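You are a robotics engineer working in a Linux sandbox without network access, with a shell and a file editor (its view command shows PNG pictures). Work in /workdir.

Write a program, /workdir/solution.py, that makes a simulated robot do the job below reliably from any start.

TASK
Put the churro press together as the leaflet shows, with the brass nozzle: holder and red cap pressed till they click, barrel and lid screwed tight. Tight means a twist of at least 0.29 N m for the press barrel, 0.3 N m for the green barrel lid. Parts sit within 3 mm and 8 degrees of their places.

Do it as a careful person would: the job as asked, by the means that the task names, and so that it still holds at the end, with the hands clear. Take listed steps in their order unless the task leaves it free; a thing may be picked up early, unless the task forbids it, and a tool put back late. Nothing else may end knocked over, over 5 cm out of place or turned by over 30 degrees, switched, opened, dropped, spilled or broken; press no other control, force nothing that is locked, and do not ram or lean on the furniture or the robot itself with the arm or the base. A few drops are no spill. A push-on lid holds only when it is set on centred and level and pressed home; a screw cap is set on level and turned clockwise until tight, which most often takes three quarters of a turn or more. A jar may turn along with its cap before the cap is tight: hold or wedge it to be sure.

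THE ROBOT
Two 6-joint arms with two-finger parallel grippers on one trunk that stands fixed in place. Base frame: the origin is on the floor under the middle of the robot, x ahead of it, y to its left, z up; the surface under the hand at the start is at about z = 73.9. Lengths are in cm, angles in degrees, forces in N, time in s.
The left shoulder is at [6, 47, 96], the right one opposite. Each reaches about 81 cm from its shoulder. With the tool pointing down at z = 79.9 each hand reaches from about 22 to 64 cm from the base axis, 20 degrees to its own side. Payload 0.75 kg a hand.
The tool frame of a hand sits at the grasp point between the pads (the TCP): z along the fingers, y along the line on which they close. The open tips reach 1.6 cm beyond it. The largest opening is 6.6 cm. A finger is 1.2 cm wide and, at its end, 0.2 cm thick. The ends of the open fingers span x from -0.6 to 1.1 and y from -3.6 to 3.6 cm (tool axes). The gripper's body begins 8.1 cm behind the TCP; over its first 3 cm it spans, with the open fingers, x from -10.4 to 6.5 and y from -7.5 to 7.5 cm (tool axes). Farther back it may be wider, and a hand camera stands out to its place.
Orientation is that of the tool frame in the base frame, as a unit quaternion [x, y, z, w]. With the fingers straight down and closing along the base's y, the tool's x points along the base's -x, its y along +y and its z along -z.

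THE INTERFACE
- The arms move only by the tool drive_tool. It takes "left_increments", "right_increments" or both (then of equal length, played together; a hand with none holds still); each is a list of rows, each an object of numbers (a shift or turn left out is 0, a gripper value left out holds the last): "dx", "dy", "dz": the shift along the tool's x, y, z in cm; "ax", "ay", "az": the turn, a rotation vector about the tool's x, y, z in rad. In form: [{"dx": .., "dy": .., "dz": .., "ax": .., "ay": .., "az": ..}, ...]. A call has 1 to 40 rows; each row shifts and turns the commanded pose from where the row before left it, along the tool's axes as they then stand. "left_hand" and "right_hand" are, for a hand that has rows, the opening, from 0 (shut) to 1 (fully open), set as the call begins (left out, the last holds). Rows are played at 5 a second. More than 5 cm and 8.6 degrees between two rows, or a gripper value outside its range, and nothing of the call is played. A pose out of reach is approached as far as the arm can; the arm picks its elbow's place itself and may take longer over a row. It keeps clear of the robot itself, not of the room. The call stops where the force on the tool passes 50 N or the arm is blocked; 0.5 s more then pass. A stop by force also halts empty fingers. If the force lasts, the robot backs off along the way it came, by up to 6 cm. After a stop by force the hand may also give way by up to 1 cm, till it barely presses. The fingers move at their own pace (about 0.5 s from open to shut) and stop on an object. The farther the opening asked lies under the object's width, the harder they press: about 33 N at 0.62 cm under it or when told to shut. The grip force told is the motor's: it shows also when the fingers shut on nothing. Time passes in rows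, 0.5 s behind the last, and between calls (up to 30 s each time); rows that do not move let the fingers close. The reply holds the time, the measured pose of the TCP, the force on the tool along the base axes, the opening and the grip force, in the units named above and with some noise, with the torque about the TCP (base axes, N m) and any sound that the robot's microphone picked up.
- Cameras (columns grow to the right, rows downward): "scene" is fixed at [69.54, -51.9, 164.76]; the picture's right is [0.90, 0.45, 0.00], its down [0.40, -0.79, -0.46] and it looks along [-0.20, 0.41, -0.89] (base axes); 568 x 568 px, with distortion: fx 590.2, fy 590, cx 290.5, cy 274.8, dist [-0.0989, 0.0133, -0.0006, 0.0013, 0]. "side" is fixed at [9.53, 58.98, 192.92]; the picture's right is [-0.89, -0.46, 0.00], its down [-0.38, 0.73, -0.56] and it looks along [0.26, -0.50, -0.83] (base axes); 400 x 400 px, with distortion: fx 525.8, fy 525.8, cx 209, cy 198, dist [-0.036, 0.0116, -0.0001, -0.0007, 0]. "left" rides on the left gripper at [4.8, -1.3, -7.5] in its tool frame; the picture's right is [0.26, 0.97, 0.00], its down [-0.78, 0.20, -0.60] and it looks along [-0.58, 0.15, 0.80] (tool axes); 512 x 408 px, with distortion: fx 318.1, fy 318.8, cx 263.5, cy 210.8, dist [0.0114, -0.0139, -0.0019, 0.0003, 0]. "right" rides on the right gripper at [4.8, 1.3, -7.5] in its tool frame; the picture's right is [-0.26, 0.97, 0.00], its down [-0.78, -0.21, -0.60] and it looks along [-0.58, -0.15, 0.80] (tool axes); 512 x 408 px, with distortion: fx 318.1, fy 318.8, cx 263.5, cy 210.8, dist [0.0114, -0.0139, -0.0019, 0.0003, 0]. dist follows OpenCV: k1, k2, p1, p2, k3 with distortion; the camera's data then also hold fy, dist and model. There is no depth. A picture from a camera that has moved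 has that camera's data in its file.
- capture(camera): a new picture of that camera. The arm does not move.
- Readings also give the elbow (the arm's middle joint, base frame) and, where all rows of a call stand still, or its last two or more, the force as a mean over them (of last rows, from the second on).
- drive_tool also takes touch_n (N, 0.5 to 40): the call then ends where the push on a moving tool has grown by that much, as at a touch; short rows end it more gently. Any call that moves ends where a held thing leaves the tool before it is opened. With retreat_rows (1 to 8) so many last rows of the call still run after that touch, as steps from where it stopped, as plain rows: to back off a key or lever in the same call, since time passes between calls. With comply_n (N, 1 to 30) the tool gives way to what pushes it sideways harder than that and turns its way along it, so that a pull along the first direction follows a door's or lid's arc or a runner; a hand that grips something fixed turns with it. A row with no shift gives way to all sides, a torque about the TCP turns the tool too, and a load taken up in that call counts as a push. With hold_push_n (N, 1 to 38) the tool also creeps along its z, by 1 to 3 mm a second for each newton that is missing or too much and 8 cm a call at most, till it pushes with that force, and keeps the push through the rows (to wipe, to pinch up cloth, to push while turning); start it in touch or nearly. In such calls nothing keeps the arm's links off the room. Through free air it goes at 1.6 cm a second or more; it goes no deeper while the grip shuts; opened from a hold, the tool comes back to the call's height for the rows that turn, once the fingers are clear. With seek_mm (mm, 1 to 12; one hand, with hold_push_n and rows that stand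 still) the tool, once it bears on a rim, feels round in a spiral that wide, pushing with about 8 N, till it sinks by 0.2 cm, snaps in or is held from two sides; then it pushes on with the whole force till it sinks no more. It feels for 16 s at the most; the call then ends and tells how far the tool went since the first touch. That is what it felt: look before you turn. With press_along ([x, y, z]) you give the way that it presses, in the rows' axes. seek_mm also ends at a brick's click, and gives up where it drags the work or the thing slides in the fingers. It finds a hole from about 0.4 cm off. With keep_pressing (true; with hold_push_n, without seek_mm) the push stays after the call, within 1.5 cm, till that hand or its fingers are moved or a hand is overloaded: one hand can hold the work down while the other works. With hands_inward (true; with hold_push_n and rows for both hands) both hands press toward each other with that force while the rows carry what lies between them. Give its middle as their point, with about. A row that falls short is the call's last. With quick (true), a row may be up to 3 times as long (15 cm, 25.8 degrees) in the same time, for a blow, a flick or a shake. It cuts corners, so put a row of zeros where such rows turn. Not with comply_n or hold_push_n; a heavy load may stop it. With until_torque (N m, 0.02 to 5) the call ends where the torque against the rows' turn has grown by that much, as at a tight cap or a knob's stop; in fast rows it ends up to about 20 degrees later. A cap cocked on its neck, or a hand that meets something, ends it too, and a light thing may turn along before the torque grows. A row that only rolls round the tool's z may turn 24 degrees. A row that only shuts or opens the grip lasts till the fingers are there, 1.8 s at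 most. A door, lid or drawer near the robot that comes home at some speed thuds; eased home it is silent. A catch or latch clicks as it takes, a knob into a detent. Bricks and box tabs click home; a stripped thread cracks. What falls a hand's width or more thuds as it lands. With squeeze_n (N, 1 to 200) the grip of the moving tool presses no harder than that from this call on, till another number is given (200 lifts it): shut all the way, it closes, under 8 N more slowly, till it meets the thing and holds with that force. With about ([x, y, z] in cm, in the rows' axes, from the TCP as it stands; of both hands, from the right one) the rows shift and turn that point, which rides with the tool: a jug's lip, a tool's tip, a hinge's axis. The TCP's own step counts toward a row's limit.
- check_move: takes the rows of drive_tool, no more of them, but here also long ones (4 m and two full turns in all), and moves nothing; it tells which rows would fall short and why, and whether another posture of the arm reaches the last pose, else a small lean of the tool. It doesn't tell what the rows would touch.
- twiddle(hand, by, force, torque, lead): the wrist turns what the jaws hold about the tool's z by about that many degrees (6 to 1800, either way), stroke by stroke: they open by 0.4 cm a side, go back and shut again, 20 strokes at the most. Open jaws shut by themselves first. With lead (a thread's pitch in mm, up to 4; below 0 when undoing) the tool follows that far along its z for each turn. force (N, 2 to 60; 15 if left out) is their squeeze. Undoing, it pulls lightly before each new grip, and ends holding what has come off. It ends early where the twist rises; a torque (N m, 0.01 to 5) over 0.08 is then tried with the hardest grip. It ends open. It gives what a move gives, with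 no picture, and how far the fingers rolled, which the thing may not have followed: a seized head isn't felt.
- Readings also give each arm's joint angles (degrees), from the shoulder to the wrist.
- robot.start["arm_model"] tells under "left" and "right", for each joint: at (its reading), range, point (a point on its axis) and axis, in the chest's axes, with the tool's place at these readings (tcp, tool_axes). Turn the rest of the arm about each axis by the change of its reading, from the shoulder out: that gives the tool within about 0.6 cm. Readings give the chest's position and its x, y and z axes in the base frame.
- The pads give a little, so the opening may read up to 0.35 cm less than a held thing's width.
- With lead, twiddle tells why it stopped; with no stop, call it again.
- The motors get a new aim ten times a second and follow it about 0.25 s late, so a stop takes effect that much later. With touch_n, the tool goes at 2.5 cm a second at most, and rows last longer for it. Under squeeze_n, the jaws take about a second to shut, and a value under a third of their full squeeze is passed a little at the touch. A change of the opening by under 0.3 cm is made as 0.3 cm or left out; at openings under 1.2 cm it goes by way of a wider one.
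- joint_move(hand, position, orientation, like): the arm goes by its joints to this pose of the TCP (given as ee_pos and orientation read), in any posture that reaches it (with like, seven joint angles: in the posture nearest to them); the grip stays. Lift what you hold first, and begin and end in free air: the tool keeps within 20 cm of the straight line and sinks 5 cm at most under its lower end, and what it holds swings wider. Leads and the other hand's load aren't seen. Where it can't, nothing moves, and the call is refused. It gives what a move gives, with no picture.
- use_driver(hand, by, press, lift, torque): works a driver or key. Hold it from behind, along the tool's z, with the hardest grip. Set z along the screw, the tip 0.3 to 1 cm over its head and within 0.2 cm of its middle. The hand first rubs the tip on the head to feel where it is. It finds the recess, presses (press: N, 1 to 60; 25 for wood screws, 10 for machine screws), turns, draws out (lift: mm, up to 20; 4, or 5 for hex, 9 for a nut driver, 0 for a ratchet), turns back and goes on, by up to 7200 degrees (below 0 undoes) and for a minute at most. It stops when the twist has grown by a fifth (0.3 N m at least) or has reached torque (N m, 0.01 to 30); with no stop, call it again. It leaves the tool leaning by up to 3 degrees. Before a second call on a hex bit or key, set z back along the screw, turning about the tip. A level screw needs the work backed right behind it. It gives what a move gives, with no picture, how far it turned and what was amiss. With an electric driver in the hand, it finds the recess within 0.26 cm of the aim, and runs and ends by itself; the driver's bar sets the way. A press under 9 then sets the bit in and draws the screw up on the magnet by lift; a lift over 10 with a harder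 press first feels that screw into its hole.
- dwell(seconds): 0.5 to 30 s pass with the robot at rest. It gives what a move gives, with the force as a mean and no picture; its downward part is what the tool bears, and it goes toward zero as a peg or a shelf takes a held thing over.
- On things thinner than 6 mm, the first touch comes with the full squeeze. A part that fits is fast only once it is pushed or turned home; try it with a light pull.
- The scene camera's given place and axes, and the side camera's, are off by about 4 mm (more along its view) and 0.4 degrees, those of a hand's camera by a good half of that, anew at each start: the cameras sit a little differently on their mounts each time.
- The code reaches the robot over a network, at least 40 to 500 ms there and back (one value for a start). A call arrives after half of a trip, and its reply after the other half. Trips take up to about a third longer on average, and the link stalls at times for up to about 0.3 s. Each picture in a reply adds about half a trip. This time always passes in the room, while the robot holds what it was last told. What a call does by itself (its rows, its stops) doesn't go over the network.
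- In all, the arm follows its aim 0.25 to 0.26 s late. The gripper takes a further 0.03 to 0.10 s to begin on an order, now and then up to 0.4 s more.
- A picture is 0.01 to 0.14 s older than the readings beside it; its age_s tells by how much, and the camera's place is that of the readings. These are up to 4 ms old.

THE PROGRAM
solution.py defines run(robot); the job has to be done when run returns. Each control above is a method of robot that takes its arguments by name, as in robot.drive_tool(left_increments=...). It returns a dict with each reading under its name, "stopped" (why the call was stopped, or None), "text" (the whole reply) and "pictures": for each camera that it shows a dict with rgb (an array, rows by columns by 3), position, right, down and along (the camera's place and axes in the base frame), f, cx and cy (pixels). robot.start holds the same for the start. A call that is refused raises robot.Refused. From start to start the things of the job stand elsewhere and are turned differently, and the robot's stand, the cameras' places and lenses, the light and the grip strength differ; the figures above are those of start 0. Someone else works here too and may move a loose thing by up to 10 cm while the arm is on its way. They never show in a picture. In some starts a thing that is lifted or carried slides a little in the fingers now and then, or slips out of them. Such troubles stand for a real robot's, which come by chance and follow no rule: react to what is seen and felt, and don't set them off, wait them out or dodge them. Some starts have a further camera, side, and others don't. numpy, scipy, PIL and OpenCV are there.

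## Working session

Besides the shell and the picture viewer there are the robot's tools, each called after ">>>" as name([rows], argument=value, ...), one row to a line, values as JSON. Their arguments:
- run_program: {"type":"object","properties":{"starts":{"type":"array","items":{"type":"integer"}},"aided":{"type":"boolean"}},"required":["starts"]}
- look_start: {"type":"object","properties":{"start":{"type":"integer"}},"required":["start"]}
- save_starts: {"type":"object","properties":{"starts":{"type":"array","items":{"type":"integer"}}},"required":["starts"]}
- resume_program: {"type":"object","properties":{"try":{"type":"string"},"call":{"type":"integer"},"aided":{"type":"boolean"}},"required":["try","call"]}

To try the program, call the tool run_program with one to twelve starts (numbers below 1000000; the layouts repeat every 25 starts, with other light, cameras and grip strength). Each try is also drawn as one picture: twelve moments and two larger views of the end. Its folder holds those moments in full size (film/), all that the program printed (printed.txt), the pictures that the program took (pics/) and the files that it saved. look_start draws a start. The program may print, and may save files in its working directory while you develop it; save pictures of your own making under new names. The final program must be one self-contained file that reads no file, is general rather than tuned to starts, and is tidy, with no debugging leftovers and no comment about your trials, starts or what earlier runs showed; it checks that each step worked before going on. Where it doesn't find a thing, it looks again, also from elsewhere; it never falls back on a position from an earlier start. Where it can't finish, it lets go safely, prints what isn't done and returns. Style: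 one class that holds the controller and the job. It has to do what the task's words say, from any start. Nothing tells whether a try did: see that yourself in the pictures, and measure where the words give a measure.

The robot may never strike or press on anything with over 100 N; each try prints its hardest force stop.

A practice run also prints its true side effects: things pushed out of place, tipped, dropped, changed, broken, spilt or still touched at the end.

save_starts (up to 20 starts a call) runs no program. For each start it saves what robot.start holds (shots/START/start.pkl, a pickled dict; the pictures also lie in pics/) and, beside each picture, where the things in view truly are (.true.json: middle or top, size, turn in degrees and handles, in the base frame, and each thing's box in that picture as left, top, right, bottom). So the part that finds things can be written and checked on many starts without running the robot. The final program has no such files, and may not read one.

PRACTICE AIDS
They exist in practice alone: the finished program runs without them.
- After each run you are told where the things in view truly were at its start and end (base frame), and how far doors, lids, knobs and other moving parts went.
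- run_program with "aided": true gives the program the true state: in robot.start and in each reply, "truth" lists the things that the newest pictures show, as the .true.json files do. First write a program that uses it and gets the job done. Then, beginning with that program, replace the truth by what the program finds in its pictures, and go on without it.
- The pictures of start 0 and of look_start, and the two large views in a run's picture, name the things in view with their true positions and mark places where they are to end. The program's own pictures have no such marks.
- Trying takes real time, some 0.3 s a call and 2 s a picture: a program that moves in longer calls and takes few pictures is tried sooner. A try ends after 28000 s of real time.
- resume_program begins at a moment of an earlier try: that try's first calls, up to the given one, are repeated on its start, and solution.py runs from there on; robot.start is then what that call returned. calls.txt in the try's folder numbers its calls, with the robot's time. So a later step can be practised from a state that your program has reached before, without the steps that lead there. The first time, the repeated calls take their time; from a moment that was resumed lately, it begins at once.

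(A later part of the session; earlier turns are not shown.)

```bash
cd /workdir && cat src/20_arm.py src/30_calib.py
```

```text
class ChurroPress:
    """The controller of both arms, the sight, and the job."""

    def __init__(self, robot):
        self.robot, self.state = robot, robot.start
        self.shoulder = {h: np.array(robot.start["arm_model"][h]["point"][1]) + 96 * Z for h in HANDS}
        self.error = {h: np.zeros(len(ERROR_SPREAD)) for h in HANDS}
        self.aim = {h: self.reading(h) for h in HANDS}
        self.bias, self.band = {h: np.zeros(6) for h in HANDS}, {h: FRICTION_BAND for h in HANDS}
        self.table, self.cloud, self.views, self.matches = 74.0, None, [], []
        self.parts, self.things, self.held = press_parts(), {}, {h: None for h in HANDS}
        self.done, self.doubted, self.clicks = [], [], 0

    # ------------------------------------------------------------------ kinematics

    def links(self, hand, q):
        """The tool's pose, and each joint's axis and a point on it."""
        turn, point, axes, points = np.eye(3), self.shoulder[hand], [], []
        reaches = (0 * Z, UPPER_ARM, 0 * Z, FOREARM * Z, 0 * Z, WRIST_TO_TCP * Z)
        for angle, axis, reach in zip(q, (Z, Y, Y, Z, Y, Z), reaches):
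            axes.append(turn @ axis)
            points.append(point)
            turn = turn @ rotation(axis * angle)
            point = point + turn @ reach
        return frame(point, turn), np.array(axes), np.array(points)

    def forward(self, hand, q):
        return self.links(hand, q)[0]

    def solve(self, hand, pose, near):
        """Joint angles for a pose, unwrapped to lie next to the given ones; an overstretched elbow is straight."""
        x, y, z = pose[:3, 3] - WRIST_TO_TCP * pose[:3, 2] - self.shoulder[hand]
        upper, crook = np.linalg.norm(UPPER_ARM), np.arctan2(UPPER_ARM[0], UPPER_ARM[2])
        bend = np.arccos(np.clip((x * x + y * y + z * z - upper ** 2 - FOREARM ** 2) / (2 * upper * FOREARM), -1, 1))
        waist = np.arctan2(y, x)
        pitch = np.arctan2(np.hypot(x, y), z) - np.arctan2(FOREARM * np.sin(bend), upper + FOREARM * np.cos(bend))
        rest = rotation(-Y * (pitch + bend)) @ rotation(-Z * waist) @ pose[:3, :3]
        wrist = np.array([np.arctan2(rest[1, 2], rest[0, 2]), np.arccos(np.clip(rest[2, 2], -1, 1)),
                          np.arctan2(rest[2, 1], -rest[2, 0])])
        if abs(wrap(wrist[0] - near[3])) > np.pi / 2:
            wrist = wrist * [1, -1, 1] + [np.pi, 0, np.pi]
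        return near + wrap(np.r_[waist, pitch - crook, bend + crook, wrist] - near)

    def joints(self, hand):
        angles, mirror = np.array(self.state[hand + "_joint angles"]) * DEG, -SIDE[hand]
        return angles[[0, 1, 3, 4, 5, 6]] * [mirror, 1, 1, mirror, 1, mirror]

    def reading(self, hand):
        return frame(self.state[hand + "_ee_pos"], Rotation.from_quat(self.state[hand + "_orientation"]).as_matrix())

    def weight_torques(self, hand, q):
        """The torque, in N m, that the arm's own weight puts on each joint."""
        pose, axes, points = self.links(hand, q)
        places = np.array([0.3 * points[1] + 0.7 * points[2], (points[2] + points[4]) / 2, points[4] + 8 * pose[:3, 2]])
        masses = np.triu([[0.8, 0.9, 1.0]] * 4)[[3, 0, 1, 2, 2, 3]]
        levers = masses @ places - masses.sum(1)[:, None] * points
        return 0.098 * (levers[:, 0] * axes[:, 1] - levers[:, 1] * axes[:, 0])

    def correction(self, hand, q, error=None):
        """The transform that takes the tool's pose as the motors tell it to its true pose."""
        error = self.error[hand] if error is None else error
        sag = error[[17, 17, 18, 19, 19, 19]] * self.weight_torques(hand, q)
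        lean = rotation([error[15], error[16], 0])
        mount = frame(self.shoulder[hand] - lean @ self.shoulder[hand] + error[12:15], lean)
        return mount @ self.forward(hand, q + error[:6] + sag) @ inverse(self.forward(hand, q))

    def tool(self, hand):
        """The tool's true pose."""
        return self.correction(hand, self.joints(hand)) @ self.reading(hand)

    def motor_angles(self, hand, pose, near):
        """The joint readings at which the tool truly has this pose."""
        q = self.solve(hand, pose, near + self.error[hand][:6]) - self.error[hand][:6]
        return self.solve(hand, inverse(self.correction(hand, q)) @ pose, q)

    @staticmethod
    def joint_margin(q):
        """How far the joints are from their limits and from a straight wrist."""
        return min(np.min(q - JOINT_LOW), np.min(JOINT_HIGH - q), q[4] - 8 * DEG)

    def posture(self, hand, pose):
        """Joint angles for a pose, with the wrist bent the usual way."""
        q = self.solve(hand, pose, np.zeros(6))
        q = q if q[4] > 0 else wrap(q * [1, 1, 1, 1, -1, 1] + [0, 0, 0, np.pi, 0, np.pi])
        return q - self.error[hand][:6]

    def reaches(self, hand, pose, margin=0.0):
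        return self.joint_margin(self.posture(hand, pose)) > margin

    # ------------------------------------------------------------------ motion

    def call(self, name, **arguments):
        try:
            reply = getattr(self.robot, name)(**arguments)
        except self.robot.Refused as refusal:
            raise Setback(f"the robot refused a call: {refusal}") from None
        if "left_ee_pos" in reply:
            self.state = reply
        sounds = [line for line in reply["text"].splitlines() if line.startswith("heard")]
        self.clicks += sum("snap" in sound or "click" in sound for sound in sounds)
        return reply

    def aim_anew(self):
        """Aims the motors at where the arms are, so that the commanded poses, from which rows count, are known."""
        for hand in HANDS:
            q, self.bias[hand] = self.joints(hand), np.zeros(6)
            aim = self.forward(hand, q + self.holding_lead(hand, q, 0 * Z))
            position, orientation = aim[:3, 3].tolist(), Rotation.from_matrix(aim[:3, :3]).as_quat().tolist()
            with contextlib.suppress(Setback):
                self.call("joint_move", hand=hand, position=position, orientation=orientation,
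                          like=list(self.state[hand + "_joint angles"]))
                self.aim[hand] = aim

    def drive(self, hand, aims, **options):
        """Plays one row for each commanded pose. A stop, or a row that falls short, is a setback."""
        for first in range(0, len(aims), 40):
            poses = [self.aim[hand], *aims[first:first + 40]]
            steps = [inverse(a) @ b for a, b in zip(poses, poses[1:])]
            numbers = np.array([np.r_[step[:3, 3], rotation_vector(step[:3, :3])] for step in steps]).round(6).tolist()
            rows = [dict(zip(("dx", "dy", "dz", "ax", "ay", "az"), row)) for row in numbers]
            reply = self.call("drive_tool", **{hand + "_increments": rows}, **options)
            if reply["stopped"] or "out of reach" in reply["text"]:
                self.aim = {h: self.reading(h) for h in HANDS}
                self.aim_anew()
                raise Setback(f"the {hand} arm {reply['stopped'] or 'fell short'}")
            self.aim[hand] = poses[-1]

    def line(self, hand, goal, speed, start=None):
        """Joint angles along a straight way to the goal, rolling the way round that the wrist allows."""
        start, near = (self.tool(hand), self.joints(hand)) if start is None else (start, self.posture(hand, start))
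        lean = rotation_vector(turn_onto(start[:3, 2], goal[:3, 2]))
        roll = rotation_vector((rotation(lean) @ start[:3, :3]).T @ goal[:3, :3])[2]
        shift = goal[:3, 3] - start[:3, 3]
        for spin in (roll, roll - np.copysign(2 * np.pi, roll)):
            count = max(np.linalg.norm(shift) / (0.2 * speed), np.hypot(np.linalg.norm(lean), spin) / (7 * DEG), 1)
            path = [near]
            for s in np.linspace(0, 1, int(np.ceil(count)) + 1)[1:]:
                axes = rotation(lean * s) @ start[:3, :3] @ rotation(Z * spin * s)
                path.append(self.motor_angles(hand, frame(start[:3, 3] + shift * s, axes), path[-1]))
            if min(self.joint_margin(q) for q in path[1:]) > min(-2.5 * DEG, self.joint_margin(near) - DEG):
                return path[1:]
        raise Setback(f"the {hand} arm can't reach {goal[:3, 3].round(1)}")

    def holding_lead(self, hand, q, force):
        """How far each motor has to lead its joint to bear the arm and to make the tool exert a force."""
        tool, axes, points = self.links(hand, q)
        torques = 0.01 * np.cross(axes, tool[:3, 3] - points) @ force
        return self.bias[hand] - DROOP * self.weight_torques(hand, q) + torques / STIFFNESS

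    def lead(self, hand):
        """The joint angles, and how far the motors lead them."""
        q = self.solve(hand, self.reading(hand), self.joints(hand))
        return q, self.solve(hand, self.aim[hand], q) - q

    def follow(self, hand, path, free=True, force=(0, 0, 0)):
        """Follows joint angles, each motor leading its joint by as much as weight and friction hold it back.

        A move through free air also teaches how much that is. If it ends far off, an overload has reset the aim."""
        (begin, lead), band = self.lead(hand), self.band[hand]
        way, mark, aims = np.zeros(6), begin, []
        for q in path:
            moved, bias = np.abs(q - mark) > LEAST_STEP, self.holding_lead(hand, q, force)
            way, mark = np.where(moved, np.sign(q - mark), way), np.where(moved, q, mark)
            lead = np.where(way == 0, np.clip(lead, bias - 0.7 * band, bias + 0.7 * band), bias + way * band)
            if not aims and len(path) > 1:
                aims.append(self.forward(hand, begin + lead))
            aims.append(self.forward(hand, q + lead))
        self.drive(hand, self.in_rows(self.aim[hand], aims))
        if free and np.linalg.norm((self.forward(hand, path[-1]) - self.reading(hand))[:3, 3]) > 2:
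            self.aim_anew()
            self.follow(hand, self.sweep(hand, path[-1:], 1.0), free=False)
        elif free:
            surprise = (self.lead(hand)[1] - lead) * np.abs(way)
            self.bias[hand] = np.clip(self.bias[hand] + 0.4 * surprise, -1.5 * DEG, 1.5 * DEG)
            self.band[hand] = np.clip(band + 0.12 * way * surprise, 0.4 * FRICTION_BAND, 2 * FRICTION_BAND)

    def strive(self, hand, pose, force=(0, 0, 0)):
        """Aims the motors at a pose, and as much farther as makes the tool exert about this force there."""
        q = self.motor_angles(hand, pose, self.joints(hand))
        self.drive(hand, self.in_rows(self.aim[hand], [self.forward(hand, q + self.holding_lead(hand, q, force))]))

    @staticmethod
    def in_rows(start, aims):
        """The same poses, with more between them where a step would be too long for one row."""
        poses = []
        for aim in aims:
            shift, turn = aim[:3, 3] - start[:3, 3], rotation_vector(start[:3, :3].T @ aim[:3, :3])
            count = int(max(np.linalg.norm(shift) / 4.9, np.linalg.norm(turn) / (8.5 * DEG))) + 1
            poses += [frame(start[:3, 3] + shift * s, start[:3, :3] @ rotation(turn * s))
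                      for s in np.arange(1, count + 1) / count]
            start = aim
        return poses

    def move(self, hand, *goals, speed=20.0, free=True):
        """Goes through the poses in straight lines and eases into the last."""
        path, start = [], None
        for goal in goals:
            path += self.line(hand, goal, speed, start)
            start = goal
        if speed > 4 and len(path) > 1:
            path[-1:] = [path[-1] + (path[-2] - path[-1]) * rest for rest in (0.35, 0.08, 0)]
        self.follow(hand, path, free)

    def miss(self, hand, goal, point=(0, 0, 0)):
        """Where a point in the tool's frame should be, less where it is."""
        return carry(goal, point) - carry(self.tool(hand), point)

    def settle(self, hand, goal, within=0.07, point=(0, 0, 0), along=Z):
        """Corrects the pose till the point is in place: closely across the given direction, loosely along it."""
        for _ in range(7):
            miss = self.miss(hand, goal, point)
            turn = np.linalg.norm(rotation_vector(self.tool(hand)[:3, :3].T @ goal[:3, :3]))
            if np.linalg.norm(miss - 0.6 * along * (miss @ along)) < within and turn < max(0.6, 8 * within) * DEG:
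                break
            self.move(hand, goal, speed=1.5)

    def advance(self, hand, goal, step=1.2):
        """Goes to the goal in short steps, and halts where something holds the tool up. Tells how far it fell short."""
        way = self.miss(hand, goal)
        for rest in np.linspace(1, 0, int(np.linalg.norm(way) / step) + 2)[1:]:
            stop = shifted(goal, -rest * way)
            self.move(hand, stop, speed=2, free=False)
            if 0.4 < self.miss(hand, stop) @ unit(way) < 0.9:
                self.move(hand, shifted(stop, 0.4 * unit(way)), speed=2, free=False)
            if self.miss(hand, stop) @ unit(way) > 0.5:
                break
        return self.miss(hand, goal) @ unit(way)

    def grip(self, hand, opening, squeeze=200, wait=3):
        """Sets the opening, in cm, and tells the opening that is reached."""
        self.drive(hand, [self.aim[hand]] * wait, squeeze_n=squeeze,
                   **{hand + "_hand": float(np.clip(opening / FULL_OPENING, 0, 1))})
        return self.opening(hand)

    def opening(self, hand):
        return self.state[hand + "_gripper_width"]

    def park(self, hand):
        """Takes a hand out of the way, to where its camera watches the stand."""
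        rest = frame([27, 36 * SIDE[hand], self.table + 30], tool_axes(-65 * DEG * SIDE[hand]))
        if np.linalg.norm(self.miss(hand, rest)) > 3:
            self.travel(hand, rest)

    # ------------------------------------------------------------------ pictures and calibration

    def look(self, hand):
        """A picture of a hand's camera, without its lens's distortion, with the arm's readings."""
        picture = self.call("capture", camera=hand)["pictures"][hand]
        axes = Rotation.from_matrix(np.c_[picture["right"], picture["down"], picture["along"]]).as_matrix()
        lens = np.array([[picture["f"], 0, picture["cx"]], [0, picture["fy"], picture["cy"]], [0, 0, 1]])
        rgb, distortion = np.asarray(picture["rgb"]), np.array(picture["dist"], float)
        maps = cv2.initUndistortRectifyMap(lens, distortion, None, lens, rgb.shape[1::-1], cv2.CV_32F)
        view = SimpleNamespace(
            hand=hand, rgb=cv2.remap(rgb, *maps, cv2.INTER_CUBIC, borderMode=cv2.BORDER_REPLICATE), lens=lens,
            q=self.joints(hand), opening=self.opening(hand), read_tool=self.reading(hand),
            read_camera=frame(picture["position"], axes))
        view.camera, view.tool = self.true_poses(view)
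        self.develop(view)
        return view

    def true_poses(self, view, error=None):
        error = self.error[view.hand] if error is None else error
        tool = self.correction(view.hand, view.q, error) @ view.read_tool
        mount = inverse(view.read_tool) @ view.read_camera
        return tool @ frame(mount[:3, 3] + error[6:9], rotation(error[9:12]) @ mount[:3, :3]), tool

    @staticmethod
    def project(view, points):
        """Pixels of points; those behind the camera land far outside the picture."""
        local = (points - view.camera[:3, 3]) @ (view.camera[:3, :3] @ view.lens.T)
        return np.where(local[..., 2:] > 0.5, local[..., :2] / np.maximum(local[..., 2:], 0.5), -1e4)

    @staticmethod
    def rays(view, pixels):
        """Directions of pixels in the camera's own frame."""
        return unit(np.c_[pixels, np.ones(len(pixels))] @ np.linalg.inv(view.lens).T)

    def add_to_calibration(self, view):
        """Matches the view's features with those of the views before it."""
        grey = cv2.cvtColor(view.rgb, cv2.COLOR_RGB2GRAY)
        lit = cv2.erode((cv2.blur(grey, (9, 9)) > 40).astype(np.uint8), np.ones((5, 5)))
        points, marks = cv2.SIFT_create(1200, contrastThreshold=0.012).detectAndCompute(grey, lit)
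        if len(points) < 20:
            return
        view.marks = np.sqrt(marks / marks.sum(1, keepdims=True)).astype(np.float32)
        view.rays = self.rays(view, np.array([p.pt for p in points]) - 0.25)
        for index, other in enumerate(self.views):
            likeness, rows = view.marks @ other.marks.T, np.arange(len(view.marks))
            best = likeness.argmax(1)
            first, mutual = likeness[rows, best], likeness.argmax(0)[best] == rows
            likeness[rows, best] = 0
            pairs = np.flatnonzero(mutual & (1 - first < 0.6 * (1 - likeness.max(1))))
            if len(pairs) < 10 or np.linalg.norm(view.camera[:3, 3] - other.camera[:3, 3]) < 2:
                continue
            a, b = view.rays[pairs], other.rays[best[pairs]]
            keep = cv2.findEssentialMat(a[:, :2] / a[:, 2:], b[:, :2] / b[:, 2:], np.eye(3), cv2.RANSAC, 0.99, 0.005)[1]
            if keep is not None and keep.sum() >= 10:
                keep = keep.ravel() > 0
                self.matches.append(np.c_[np.tile([len(self.views), index], (keep.sum(), 1)), a[keep], b[keep]])
        self.views.append(view)

    def calibrate(self):
        """Finds each arm's errors such that matched rays meet, and the table's height from where they meet."""
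        if len(self.matches) < 12:
            raise Setback("the pictures share too few features to calibrate the arms")
        matches = np.vstack(self.matches)
        one, two = matches[:, :2].T.astype(int)
        arm = np.array([HANDS.index(view.hand) for view in self.views])
        errors, size = np.array([self.error[h] for h in HANDS]), len(ERROR_SPREAD)

        def cameras(values):
            return np.array([self.true_poses(view, values[a])[0] for view, a in zip(self.views, arm)])

        def misses(poses):
            u = np.einsum("nij,nj->ni", poses[one, :3, :3], matches[:, 2:5])
            v = np.einsum("nij,nj->ni", poses[two, :3, :3], matches[:, 5:8])
            base = poses[two, :3, 3] - poses[one, :3, 3]
            a, b, across = np.cross(base, u), np.cross(v, base), np.cross(u, v)
            pixels = 318 * (a * v).sum(1) / np.sqrt((a * a).sum(1) + (b * b).sum(1))
            points = poses[one, :3, 3] - u * ((b * across).sum(1) / ((across * across).sum(1) + 1e-9))[:, None]
            return pixels, points, np.linalg.norm(across, axis=1)

        for step, scale in enumerate((20, 10, 5, 2.5, 1.2, 0.7, 0.5, 0.5, 0.5, 0.5, 0.5)):
            poses = cameras(errors)
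            pixels, points, parallax = misses(poses)
            if step in (0, 3, 6):
                slopes, rises = np.zeros((2, len(pixels), 2, size))
                for k in range(size):
                    nudged = cameras(errors + 0.01 * ERROR_SPREAD * (np.arange(size) == k))
                    for a in (0, 1):
                        changed = misses(np.where((arm == a)[:, None, None], nudged, poses))
                        slopes[:, a, k], rises[:, a, k] = 100 * (changed[0] - pixels), 100 * (changed[1] - points)[:, 2]
                slopes, rises = slopes.reshape(len(pixels), -1), rises.reshape(len(pixels), -1)
            weight = 1 / (1 + (pixels / scale) ** 2) / (2 * scale) ** 2
            normal = slopes.T @ (slopes * weight[:, None]) + np.eye(2 * size)
            gradient = slopes.T @ (weight * pixels) + (errors / ERROR_SPREAD).ravel()
            if step >= 7:
                sound = (np.abs(pixels) < 0.7) & (parallax > 0.2)
                self.table = self.lowest_level(points[sound, 2])
                level = sound & (np.abs(points[:, 2] - self.table) < 0.25)
                rise, height = rises[level] - rises[level].mean(0), points[level, 2] - points[level, 2].mean()
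                normal, gradient = normal + rise.T @ rise / 0.3 ** 2, gradient + rise.T @ height / 0.3 ** 2
            errors = errors - np.linalg.solve(normal, gradient).reshape(2, size) * ERROR_SPREAD
        if np.median(np.abs(pixels)) > 0.6:
            raise Setback("the calibration of the arms doesn't fit the pictures")
        self.error = dict(zip(HANDS, errors))
        for view in self.views:
            view.camera, view.tool = self.true_poses(view)
        pixels, points, parallax = misses(cameras(errors))
        self.cloud = points[(np.abs(pixels) < 0.7) & (parallax > 0.2)]
        self.table = self.lowest_level(self.cloud[:, 2])

    @staticmethod
    def lowest_level(heights):
        """The lowest height near the table's at which many points lie."""
        levels = np.arange(71, 77, 0.02)
        count = np.exp(-0.5 * ((heights[:, None] - levels) / 0.08) ** 2).sum(0)
        peaks = np.flatnonzero((count > 0.3 * count.max()) & (count >= np.roll(count, -1)))
        return levels[peaks[0]]

    def view_from(self, hand, target, distance, axes):
        """A list of the view, if it can be had, with the target in the clear middle of the picture."""
        sight = np.array([4.8, -1.3 * SIDE[hand], -7.5]) + distance * unit([-0.36, 0.13 * SIDE[hand], 0.92])
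        pose = self.within_reach(hand, frame(target - axes @ sight, axes))
        if pose is None or self.clearance(hand, [pose], FULL_OPENING).min() < 2:
            return []
        self.travel(hand, pose)
        return [self.look(hand)]

    def views_of(self, hand, target, distance, slants=((-70, 0), (0, 10), (70, 0))):
        """Views of a place from slants: pairs of a turn off the arm's own bearing and a lean, in degrees."""
        x, y, _ = target - self.shoulder[hand]
        self.park(OTHER[hand])
        return [view for turn, lean in np.array(slants) * DEG
                for view in self.view_from(hand, target, distance, tool_axes(np.arctan2(y, x) + turn, lean))]

    def survey(self):
        """Both hands look the table over from varied postures. The first such views also calibrate the arms."""
        stations = ((52, 42, 40, 10, 5, 0), (52, 36, 36, 65, -15, 90), (55, 34, 38, -55, 20, -80),
                    (56, 22, 36, 0, 15, -10), (50, 20, 33, -90, 0, 0), (54, 8, 38, -45, 22, -40),
                    (50, 0, 37, -5, 20, -70), (46, 12, 34, 40, 8, 20), (36, 2, 33, -105, 15, -70))
        views, farther = [], len(self.views) / 9 if self.cloud is None else 5 * ("barrel" in self.done)
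        for hand in HANDS:
            self.park(hand)
        for hand, side in SIDE.items():
            for x, y, distance, yaw, lean, toward in stations:
                axes = tool_axes(side * yaw * DEG, lean * DEG, side * toward * DEG)
                views += self.view_from(hand, np.array([x, side * y, self.table + 2]), distance + farther, axes)
            self.park(hand)
        if self.cloud is None:
            for view in views:
                self.add_to_calibration(view)
            self.calibrate()
        return views
```

```bash
cd /workdir && cat src/40_fit.py src/45_find.py
```

```text
    # ------------------------------------------------------------------ fitting shapes to pictures

    def develop(self, view):
        """Adds to a view where the fingers leave it clear, its colour gradients as a tensor in units of its grain,
        its edges as blurred waves of their direction, and its chroma."""
        tone = cv2.GaussianBlur(np.sqrt(view.rgb / np.float32(255)), (0, 0), 0.7)
        dx, dy = cv2.Scharr(tone, -1, 1, 0), cv2.Scharr(tone, -1, 0, 1)
        tensor = np.dstack([(dx * dx).sum(2), (dx * dy).sum(2), (dy * dy).sum(2)])
        view.clear = np.zeros(tone.shape[:2], np.uint8)
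        view.clear[4:-4, 4:-4] = 1
        for corners in finger_corners(view.opening):
            hull = cv2.convexHull(self.project(view, carry(view.tool, corners)).astype(np.int32))
            cv2.fillConvexPoly(view.clear, hull, 0)
        grain = np.percentile((tensor[..., 0] + tensor[..., 2])[view.clear > 0], 30)
        view.tensor = tensor = tensor / np.float32(0.05 + 4 * grain)
        cos, sin = tensor[..., 0] - tensor[..., 2], 2 * tensor[..., 1]
        power, angle = np.hypot(cos, sin), np.arctan2(sin, cos) / 2
        pixels, across = np.indices(power.shape)[::-1].transpose(1, 2, 0), np.dstack([np.cos(angle), np.sin(angle)])
        beside = [cv2.remap(power, np.float32(pixels + way * across), None, cv2.INTER_LINEAR) for way in (1, -1)]
        thin = (power >= np.maximum(*beside)) * view.clear * power / (power + 2)
        waves = [cv2.GaussianBlur(thin * wave, (0, 0), 1.8) * 4.5 for wave in direction_waves(angle)]
        view.waves = np.dstack(waves) / np.maximum(cv2.GaussianBlur(thin, (0, 0), 1.8) * 4.5, 1)[..., None]
        logs = np.log(cv2.blur(view.rgb, (3, 3)) + np.float32(8))
        view.chroma = logs[..., ::2] - logs[..., 1:2]

    @staticmethod
    def at_pixels(picture, pixels):
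        """The picture's values at the pixels, or zero outside it."""
        pixels = pixels.astype(np.float32)
        return cv2.remap(picture, pixels, None, cv2.INTER_NEAREST) if pixels.ndim == 3 \
            else cv2.remap(picture, pixels[None], None, cv2.INTER_NEAREST)[0]

    @staticmethod
    def outline(part, eye):
        """The pieces of edge that stand out when a part is seen from this place in its frame."""
        sight = eye - part.edges[:, :3]
        one, two = (sight * part.edges[:, 6:9]).sum(1) > 0, (sight * part.edges[:, 9:12]).sum(1) > 0
        return part.edges[(one != two) | (one & (part.edges[:, 12] > 0))]

    def hidden(self, points, eye, scene):
        """Which points the things of the scene, pairs of a name and a pose, hide from the eye."""
        hidden = np.zeros(len(points), bool)
        for name, pose in scene:
            local, solids = carry(inverse(pose), points), self.parts[name].solids
            way = unit(carry(inverse(pose), eye) - local)
            gone, left = np.full(len(points), 0.15), np.flatnonzero(~hidden)
            while len(left):
                gap = distance_to(solids, local[left] + way[left] * gone[left, None])
                hidden[left[gap < -0.04]] = True
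                gone[left] += np.maximum(gap, 0.15)
                left = left[(gap >= -0.04) & (gone[left] < np.minimum(np.linalg.norm(eye - points[left], axis=1), 25))]
        return hidden

    def evidence(self, name, pose, view, scene, reach):
        """For each piece of edge in sight: the picture's edges across it, within reach in pixels, how far it moves
        across when the part is shifted or turned about its middle, and how much it counts."""
        part, eye = self.parts[name], view.camera[:3, 3]
        edges = self.outline(part, carry(inverse(pose), eye))
        points, tangents = carry(pose, edges[:, :3]), edges[:, 3:6] @ pose[:3, :3].T
        seen = self.at_pixels(view.clear, self.project(view, points)) > 0
        seen[seen] = ~self.hidden(points[seen], eye, [(name, pose), *scene])
        if seen.sum() < 8:
            return None
        points, pixels = points[seen], self.project(view, points[seen])
        along = (self.project(view, points + 0.01 * tangents[seen]) - pixels) * 100
        across = unit(along) @ [[0, 1], [-1, 0]]
        shift = np.stack([((self.project(view, points + 0.01 * axis) - pixels) * across).sum(1) * 100
                          for axis in (X, Y, Z)], 1)
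        spots = pixels[:, None] + across[:, None] * np.arange(-reach, reach + 0.1, 0.5)[:, None]
        tensor = cv2.remap(view.tensor, spots.astype(np.float32), None, cv2.INTER_CUBIC)
        u, v = across[:, :1], across[:, 1:]
        power = np.maximum(tensor[..., 0] * u * u + 2 * tensor[..., 1] * u * v + tensor[..., 2] * v * v, 0)
        clear = self.at_pixels(view.clear, spots) > 0
        peak = (power > np.roll(power, 1, 1)) & (power >= np.roll(power, -1, 1)) & clear
        aligned = np.clip(power / (np.abs(tensor[..., 0] + tensor[..., 2]) + 1e-6), 0, 1) ** 8
        peaks = (peak * aligned * power / (power + 1))[:, 1:-1]
        slopes = np.c_[shift, np.cross(points - carry(pose, part.middle), shift)]
        return peaks, slopes, np.linalg.norm(along, axis=1) / np.linalg.norm(shift, axis=1)

    def fit(self, name, pose, views, doubt, scene=(), axes=np.eye(3)):
        """Fits a part's edges to the views. Its pose is known within doubt: three shifts and turns, in these axes.

        The result tells the pose, the share of the edges that the pictures bear out, and how many were in sight."""
        middle, moved, spread = self.parts[name].middle, np.zeros(6), np.kron(np.eye(2), axes) / np.maximum(doubt, 1e-5)
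        prior = spread @ spread.T
        for blurs in ((2.0, 1.5, 1.2), (1.2, 1.0, 0.8), (0.8, 0.7, 0.7)):
            reach = int(4 * blurs[0]) + 1
            found = [e for e in (self.evidence(name, pose, view, scene, reach) for view in views) if e]
            if not found:
                return SimpleNamespace(pose=pose, score=0.0, count=0)
            peaks, slopes, weight = (np.concatenate(rows) for rows in zip(*found))
            offsets, step = np.arange(-reach, reach + 0.1, 0.5)[1:-1], np.zeros(6)
            for blur in np.repeat(blurs, 3):
                pull = peaks * np.exp(-0.5 * ((offsets - (slopes @ step)[:, None]) / blur) ** 2)
                support = pull.sum(1)
                trust = weight * support / (support + 0.15) / (2 * blur) ** 2
                normal = slopes.T @ (slopes * trust[:, None]) + prior
                step = np.linalg.solve(normal, slopes.T @ (trust * (pull @ offsets) / (support + 1e-9)) - prior @ moved)
            centre, turn = carry(pose, middle), rotation(step[3:])
            pose, moved = frame(centre + step[:3] - turn @ centre, turn) @ pose, moved + step
        borne_out = (peaks * np.exp(-0.5 * ((offsets - (slopes @ step)[:, None]) / 1.2) ** 2)).max(1)
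        return SimpleNamespace(pose=pose, score=borne_out @ weight / weight.sum(), count=len(weight))

    def match(self, name, pose, shifts, views, scene=None, pieces=90):
        """How well a part's edges, and its colour, agree with the views at each of these shifts from the pose."""
        part, sums = self.parts[name], np.zeros((4, len(shifts)))
        colour_range = np.float32([0.25, 0.35 + 0.8 * part.colour[0] ** 4])
        for view in views:
            eye, basis = view.camera[:3, 3], (view.camera[:3, :3] @ view.lens.T).astype(np.float32)
            spots = carry(pose, part.spots)
            if not self.at_pixels(view.clear, self.project(view, spots + few(shifts, 5)[:, None])).any():
                continue
            edges = few(self.outline(part, carry(inverse(pose), eye)), pieces)
            if scene is not None:
                edges = edges[~self.hidden(carry(pose, edges[:, :3]), eye, [(name, pose), *scene])]
            points, tangents = carry(pose, edges[:, :3]), edges[:, 3:6] @ pose[:3, :3].T
            along = self.project(view, points + 0.01 * tangents) - self.project(view, points)
            angle = np.arctan2(along[:, 0], -along[:, 1])
            local = np.float32(np.vstack([spots, points]) - eye) @ basis + (np.float32(shifts) @ basis)[:, None]
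            pixels = local[..., :2] / np.maximum(local[..., 2:], 0.5)
            clear, count = self.at_pixels(view.clear, pixels), len(spots)
            off = (self.at_pixels(view.chroma, pixels[:, :count]) - np.float32(part.colour)) / colour_range
            sums[2] += (clear[:, :count] / (1 + off[..., 0] ** 4 + off[..., 1] ** 4)).sum(1)
            sums[3] += clear[:, :count].sum(1)
            if len(points):
                waves = np.stack(direction_waves(angle), 1).astype(np.float32)
                sums[0] += self.at_pixels(view.waves, pixels[:, count:]).reshape(len(shifts), -1) @ waves.ravel() / 2
                sums[1] += clear[:, count:].sum(1)
        return sums[0] / (sums[1] + 0.5 * pieces), sums[2] / (sums[3] + 6)

    # ------------------------------------------------------------------ finding things

    def resting(self, name, tilt):
        """A part's poses at each heading when it rests, so tilted, with its middle over the origin."""
        part, poses = self.parts[name], []
        count = part.turns if tilt in (0, 180) else 32
        for yaw in np.arange(count) * 2 * np.pi / count:
            axes = rotation(Z * yaw) @ rotation(Y * tilt * DEG)
            poses.append(frame(-(axes @ part.middle) * [1, 1, 0] - Z * (part.edges[:, :3] @ axes[2]).min(), axes))
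        return poses

    def home_in(self, name, pose, views, span, doubt, scene=(), turns=(0,), axes=np.eye(3)):
        """Searches within a span along each of the axes, and at these turns about the vertical, then fits the part."""
        centre = carry(pose, self.parts[name].middle)
        pitch = min((np.linalg.norm(view.camera[:3, 3] - centre) for view in views), default=40) / 150
        shifts = grid(*[np.linspace(-s, s, 2 * min(round(s / pitch), 45) + 1) for s in span]) @ axes.T
        best = []
        for turn in turns:
            turned = frame(centre - rotation(Z * turn) @ centre, rotation(Z * turn)) @ pose
            edges, colour = self.match(name, turned, shifts, views, scene, pieces=150)
            merit = edges * (0.3 + colour)
            best.append((merit.max(), shifted(turned, shifts[merit.argmax()])))
        found = self.fit(name, max(best, key=lambda pair: pair[0])[1], views, doubt, scene, axes)
        found.edges, found.colour = (value[0] for value in self.match(name, found.pose, np.zeros((1, 3)), views, scene))
        found.merit = found.edges * (0.3 + found.colour)
        return found

    def allow_lean(self, name, found, views):
        """The same fit, unless the part fits clearly better when it leans."""
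        centre, scene = carry(found.pose, self.parts[name].middle), self.scene(name, found.pose)
        doubt = [0.3, 0.3, 0.3, 0.1, 0.1, 0.05 * (self.parts[name].turns > 1)]
        leans = [frame(centre, rotation(11 * DEG * heading(way))) @ frame(-centre) for way in np.arange(6) * 60 * DEG]
        best = max((self.home_in(name, lean @ found.pose, views, (0.4, 0.4, 0.5), doubt, scene) for lean in leans),
                   key=lambda fit: fit.score)
        self.p('lean', name, found.score, best.score, angle_between(best.pose[:3, 2], Z) / DEG)
        return best if best.score > 1.1 * found.score else found

    def crowds(self, name, pose):
        """Whether the part would lie deep in another thing there."""
        spots = carry(pose, self.parts[name].spots)
        return any(np.mean(distance_to(self.parts[other].solids, carry(inverse(place), spots)) < 0.15) > 0.3
                   for other, place in self.things.items() if other != name and "tray" not in other + name)

    def ledges(self, points):
        """The places over these points where a part could rest on the stand's base or on the nozzles' block."""
        rises, skip = np.arange(0, 5, 0.3)[:, None] * Z, set(self.things) - {"stand", "left_tray"}
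        tops = ((self.gaps(points[:, None] + rises, skip) < 0.15)[..., None] * rises).max(1)
        return (points + tops)[tops[:, 2] > 1]

    def search(self, name, views, tilt, low, high):
        """The best fit of a part, resting at this tilt, anywhere between two corners of the table."""
        part, poses, hits, fits = self.parts[name], self.resting(name, tilt), [], []
        pitch, height = (1.0, 0.0) if part.size > 10 else (0.5, 0.75 * TRAY_FLOOR)
        tile = grid(*[np.arange(-7.5, 8) * pitch] * 2, [0])
        rough = poses[:1] if part.size < 5 and tilt in (0, 180) else poses
        spans = [np.arange(a, b, 16 * pitch) + 8 * pitch for a, b in zip(low, high)]
        for centre in grid(*spans, [self.table + height]):
            near = self.best_views(views, centre + tile, 5)
            shifts = np.vstack([tile, self.ledges(centre + tile) - centre]) if name in STEPS else tile
            for pose in rough:
                edges, colour = self.match(name, shifted(pose, centre), shifts, near, pieces=60)
                merit = edges * (0.3 + colour)
                hits.append((merit.max(), shifted(pose, centre + shifts[merit.argmax()])))
        hits = [hit for hit in sorted(hits, key=lambda hit: -hit[0])[:60] if not self.crowds(name, hit[1])]
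        turns = np.linspace(-np.pi, np.pi, 2 * len(poses) // len(rough) + 1) / len(rough) if len(poses) > 1 else (0,)
        doubt = [0.3, 0.3, 0.3, *[0.04 if tilt or name == "nozzle" else 0.005] * 2, 0.05 * (len(poses) > 1)]
        least = 0.5 * hits[0][0] if hits else 0
        while hits and len(fits) < 6 and hits[0][0] >= least:
            pose, spots = hits[0][1], carry(hits[0][1], part.spots)
            near = self.best_views(views, spots, 8)
            fits.append(self.home_in(name, pose, near, (pitch, pitch, height), doubt, self.scene(name, pose), turns))
            hits = [hit for hit in hits if np.linalg.norm(carry(hit[1], part.spots) - spots, axis=1).max() > 3]
        return max(fits, key=lambda found: found.merit, default=None)

    def best_views(self, views, points, count):
        """The views that show most of these points, and from nearest."""
        worth = [self.at_pixels(view.clear, self.project(view, points)).mean()
                 / np.linalg.norm(view.camera[:3, 3] - points.mean(0)) for view in views]
        return [views[i] for i in np.argsort(worth)[::-1][:count] if worth[i] > 0]

    def find_leaflet(self):
        """The leaflet is the steep plane that holds most of the features high over the table."""
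        points = self.cloud - self.table * Z
        points = points[(points[:, 2] > 3) & (points[:, 2] < 28) & (points[:, 0] > 58) & (points[:, 0] < 90)]
        basis, dice = np.c_[np.ones(len(points)), points[:, 1:]], np.random.default_rng(0)
        trios = [dice.choice(len(points), 3, replace=False) for _ in range(200 if len(points) > 3 else 0)]
        planes = (np.linalg.lstsq(basis[trio], points[trio, 0], rcond=None)[0] for trio in trios)
        on_plane = max((np.abs(basis @ plane - points[:, 0]) < 0.3 for plane in planes), key=np.sum, default=0 * Z)
        if on_plane.sum() >= 15:
            x, slant, lean = np.linalg.lstsq(basis[on_plane], points[on_plane, 0], rcond=None)[0]
            y = np.percentile(points[on_plane, 1], (1, 99)).mean()
            axes = rotation(-Z * np.arctan(slant)) @ rotation(Y * np.arctan(lean))
            self.things["leaflet"] = frame([x + slant * y, y, self.table], axes)

    def scene(self, name, pose):
        """The things, resting or held, that may hide a part at this pose."""
        loads = [(load.name, self.tool(hand) @ load.pose) for hand, load in self.held.items() if load]
        others = [(other, place, self.parts[other]) for other, place in [*self.things.items(), *loads] if other != name]
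        return [(other, place) for other, place, part in others
                if part.colour and np.linalg.norm((carry(place, part.middle) - pose[:3, 3])[:2]) < part.size + 12]

    def borne_out(self, name, found):
        """Whether a fit is too good for chance. Long straight edges fit by chance more easily."""
        return found.score > (0.45 if self.parts[name].size > 7.5 else 0.34)

    def sight(self, name, views, span=1.0, turns=(0,)):
        """Updates the pose of a thing from views of its place. Tells whether it is still there."""
        part, pose = self.parts[name], self.things[name]
        tilt = 0.04 if name == "nozzle" or abs(pose[2, 2]) < 0.7 else 0.004
        doubt = [0.5, 0.5, 0.15, tilt, tilt, 0.05 * (part.turns > 1 or abs(pose[2, 2]) < 0.7)]
        found = self.home_in(name, pose, views, (span, span, 0), doubt, self.scene(name, pose), turns)
        self.p('sight', name, found.score, found.edges, found.colour, (found.pose - pose)[:3, 3], self.off(name, found.pose))
        there = self.borne_out(name, found) and found.colour > 0.12
        if there:
            self.things[name] = found.pose
        return there

    def check_places(self, hand, names):
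        """Makes sure that nobody has moved these things, as far as the hand sees them. Each is doubted once a step."""
        view = self.look(hand)
        for name in (name for name in names if name not in self.done + self.doubted):
            pose = self.things[name]
            found = self.fit(name, pose, [view], [0.3, 0.3, 0.1, 0.004, 0.004, 0.01], self.scene(name, pose))
            self.p('place', name, found.score, found.count)
            if found.count > 60 and not self.borne_out(name, found):
                self.doubted.append(name)
                raise Setback(f"the {name} isn't where it was")

    def find(self, name, views, low, high, tilts):
        """Searches the views for a thing between two corners of the table. Tells whether it is there."""
        fits = [self.search(name, views, tilt, low, high) for tilt in tilts]
        found = max(filter(None, fits), key=lambda fit: fit.merit * fit.score, default=None)
        self.p('find', name, *[np.array([f.merit, f.score]) for f in fits if f], self.off(name, found and found.pose))
        if found and found.merit > 0.18 and self.borne_out(name, found):
            self.things[name] = found.pose
            if name == "cap" and found.pose[2, 2] > 0.7 and self.shows_bore(found.pose, views):
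                self.things[name] = found.pose @ frame(1.2 * Z, rotation(np.pi * Y))
        return name in self.things

    def shows_bore(self, pose, views):
        """Whether the cap stands on its head. Its outline hardly tells, but its upper end is then dark in the middle."""
        points = carry(pose, grid((0, -0.6, 0.6), (0, -0.6, 0.6), [1.3]))
        reds = np.array([self.at_pixels(view.rgb, self.project(view, points))[:, 0] + 1.0
                         for view in self.best_views(views, points, 5)])
        return np.median(reds[:, 0] / np.median(reds, axis=1)) < 0.88

    def tilts(self, name):
        """The tilts, in degrees, at which a thing can rest."""
        return [0, *filter(None, [self.parts[name].lying])]

    def find_things(self, names):
        """Surveys the table and finds these things: near where they were, or on their tray's side of the stand, else
        anywhere in new views."""
        views, before, missing = self.survey(), {name: self.things.pop(name, None) for name in names}, {}
        self.things["platform"] = frame(self.table * Z)
        self.find_leaflet()
        for name, pose in before.items():
            side = 0 if name == "stand" else 1 if name in ("left_tray", "pan", "seal", "nozzle", "steel_nozzle") else -1
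            place = np.array([51, self.things.get("stand", frame(6 * Y))[1, 3] + 24 * side])
            place = place if pose is None else carry(pose, self.parts[name].middle)[:2]
            if not self.find(name, views, place - [16, 20], place + [16, 20], self.tilts(name)):
                missing[name] = place
        self.reseat()
        for name, place in missing.items():
            self.find_again(name, place)

    def find_again(self, name, place):
        """Looks for a thing in new views, round a place and then all over the table, and makes sure of it from near."""
        views, slants = [], ((-50, 5), (0, 15), (50, 5))
        for places in (np.array([place]), grid((32, 54), (-39, -13, 13, 39))):
            for x, y in places:
                views += self.views_of(self.nearer_hand(y), np.array([x, y, self.table]), 36, slants)
            if self.find(name, views, places.min(0) - 15, places.max(0) + 15, self.tilts(name)):
                middle = carry(self.things[name], self.parts[name].middle)
                self.reseat()
                if self.sight(name, self.views_of(self.nearer_hand(middle[1]), middle, 24) or views):
                    return
                del self.things[name]
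        if name in STEPS or name == "stand":
            raise Setback(f"the {name} isn't to be found")

    def nearer_hand(self, y):
        """The hand that looks at things on this side of the table."""
        hand = "left" if y > 0 else "right"
        return OTHER[hand] if self.held[hand] else hand
```

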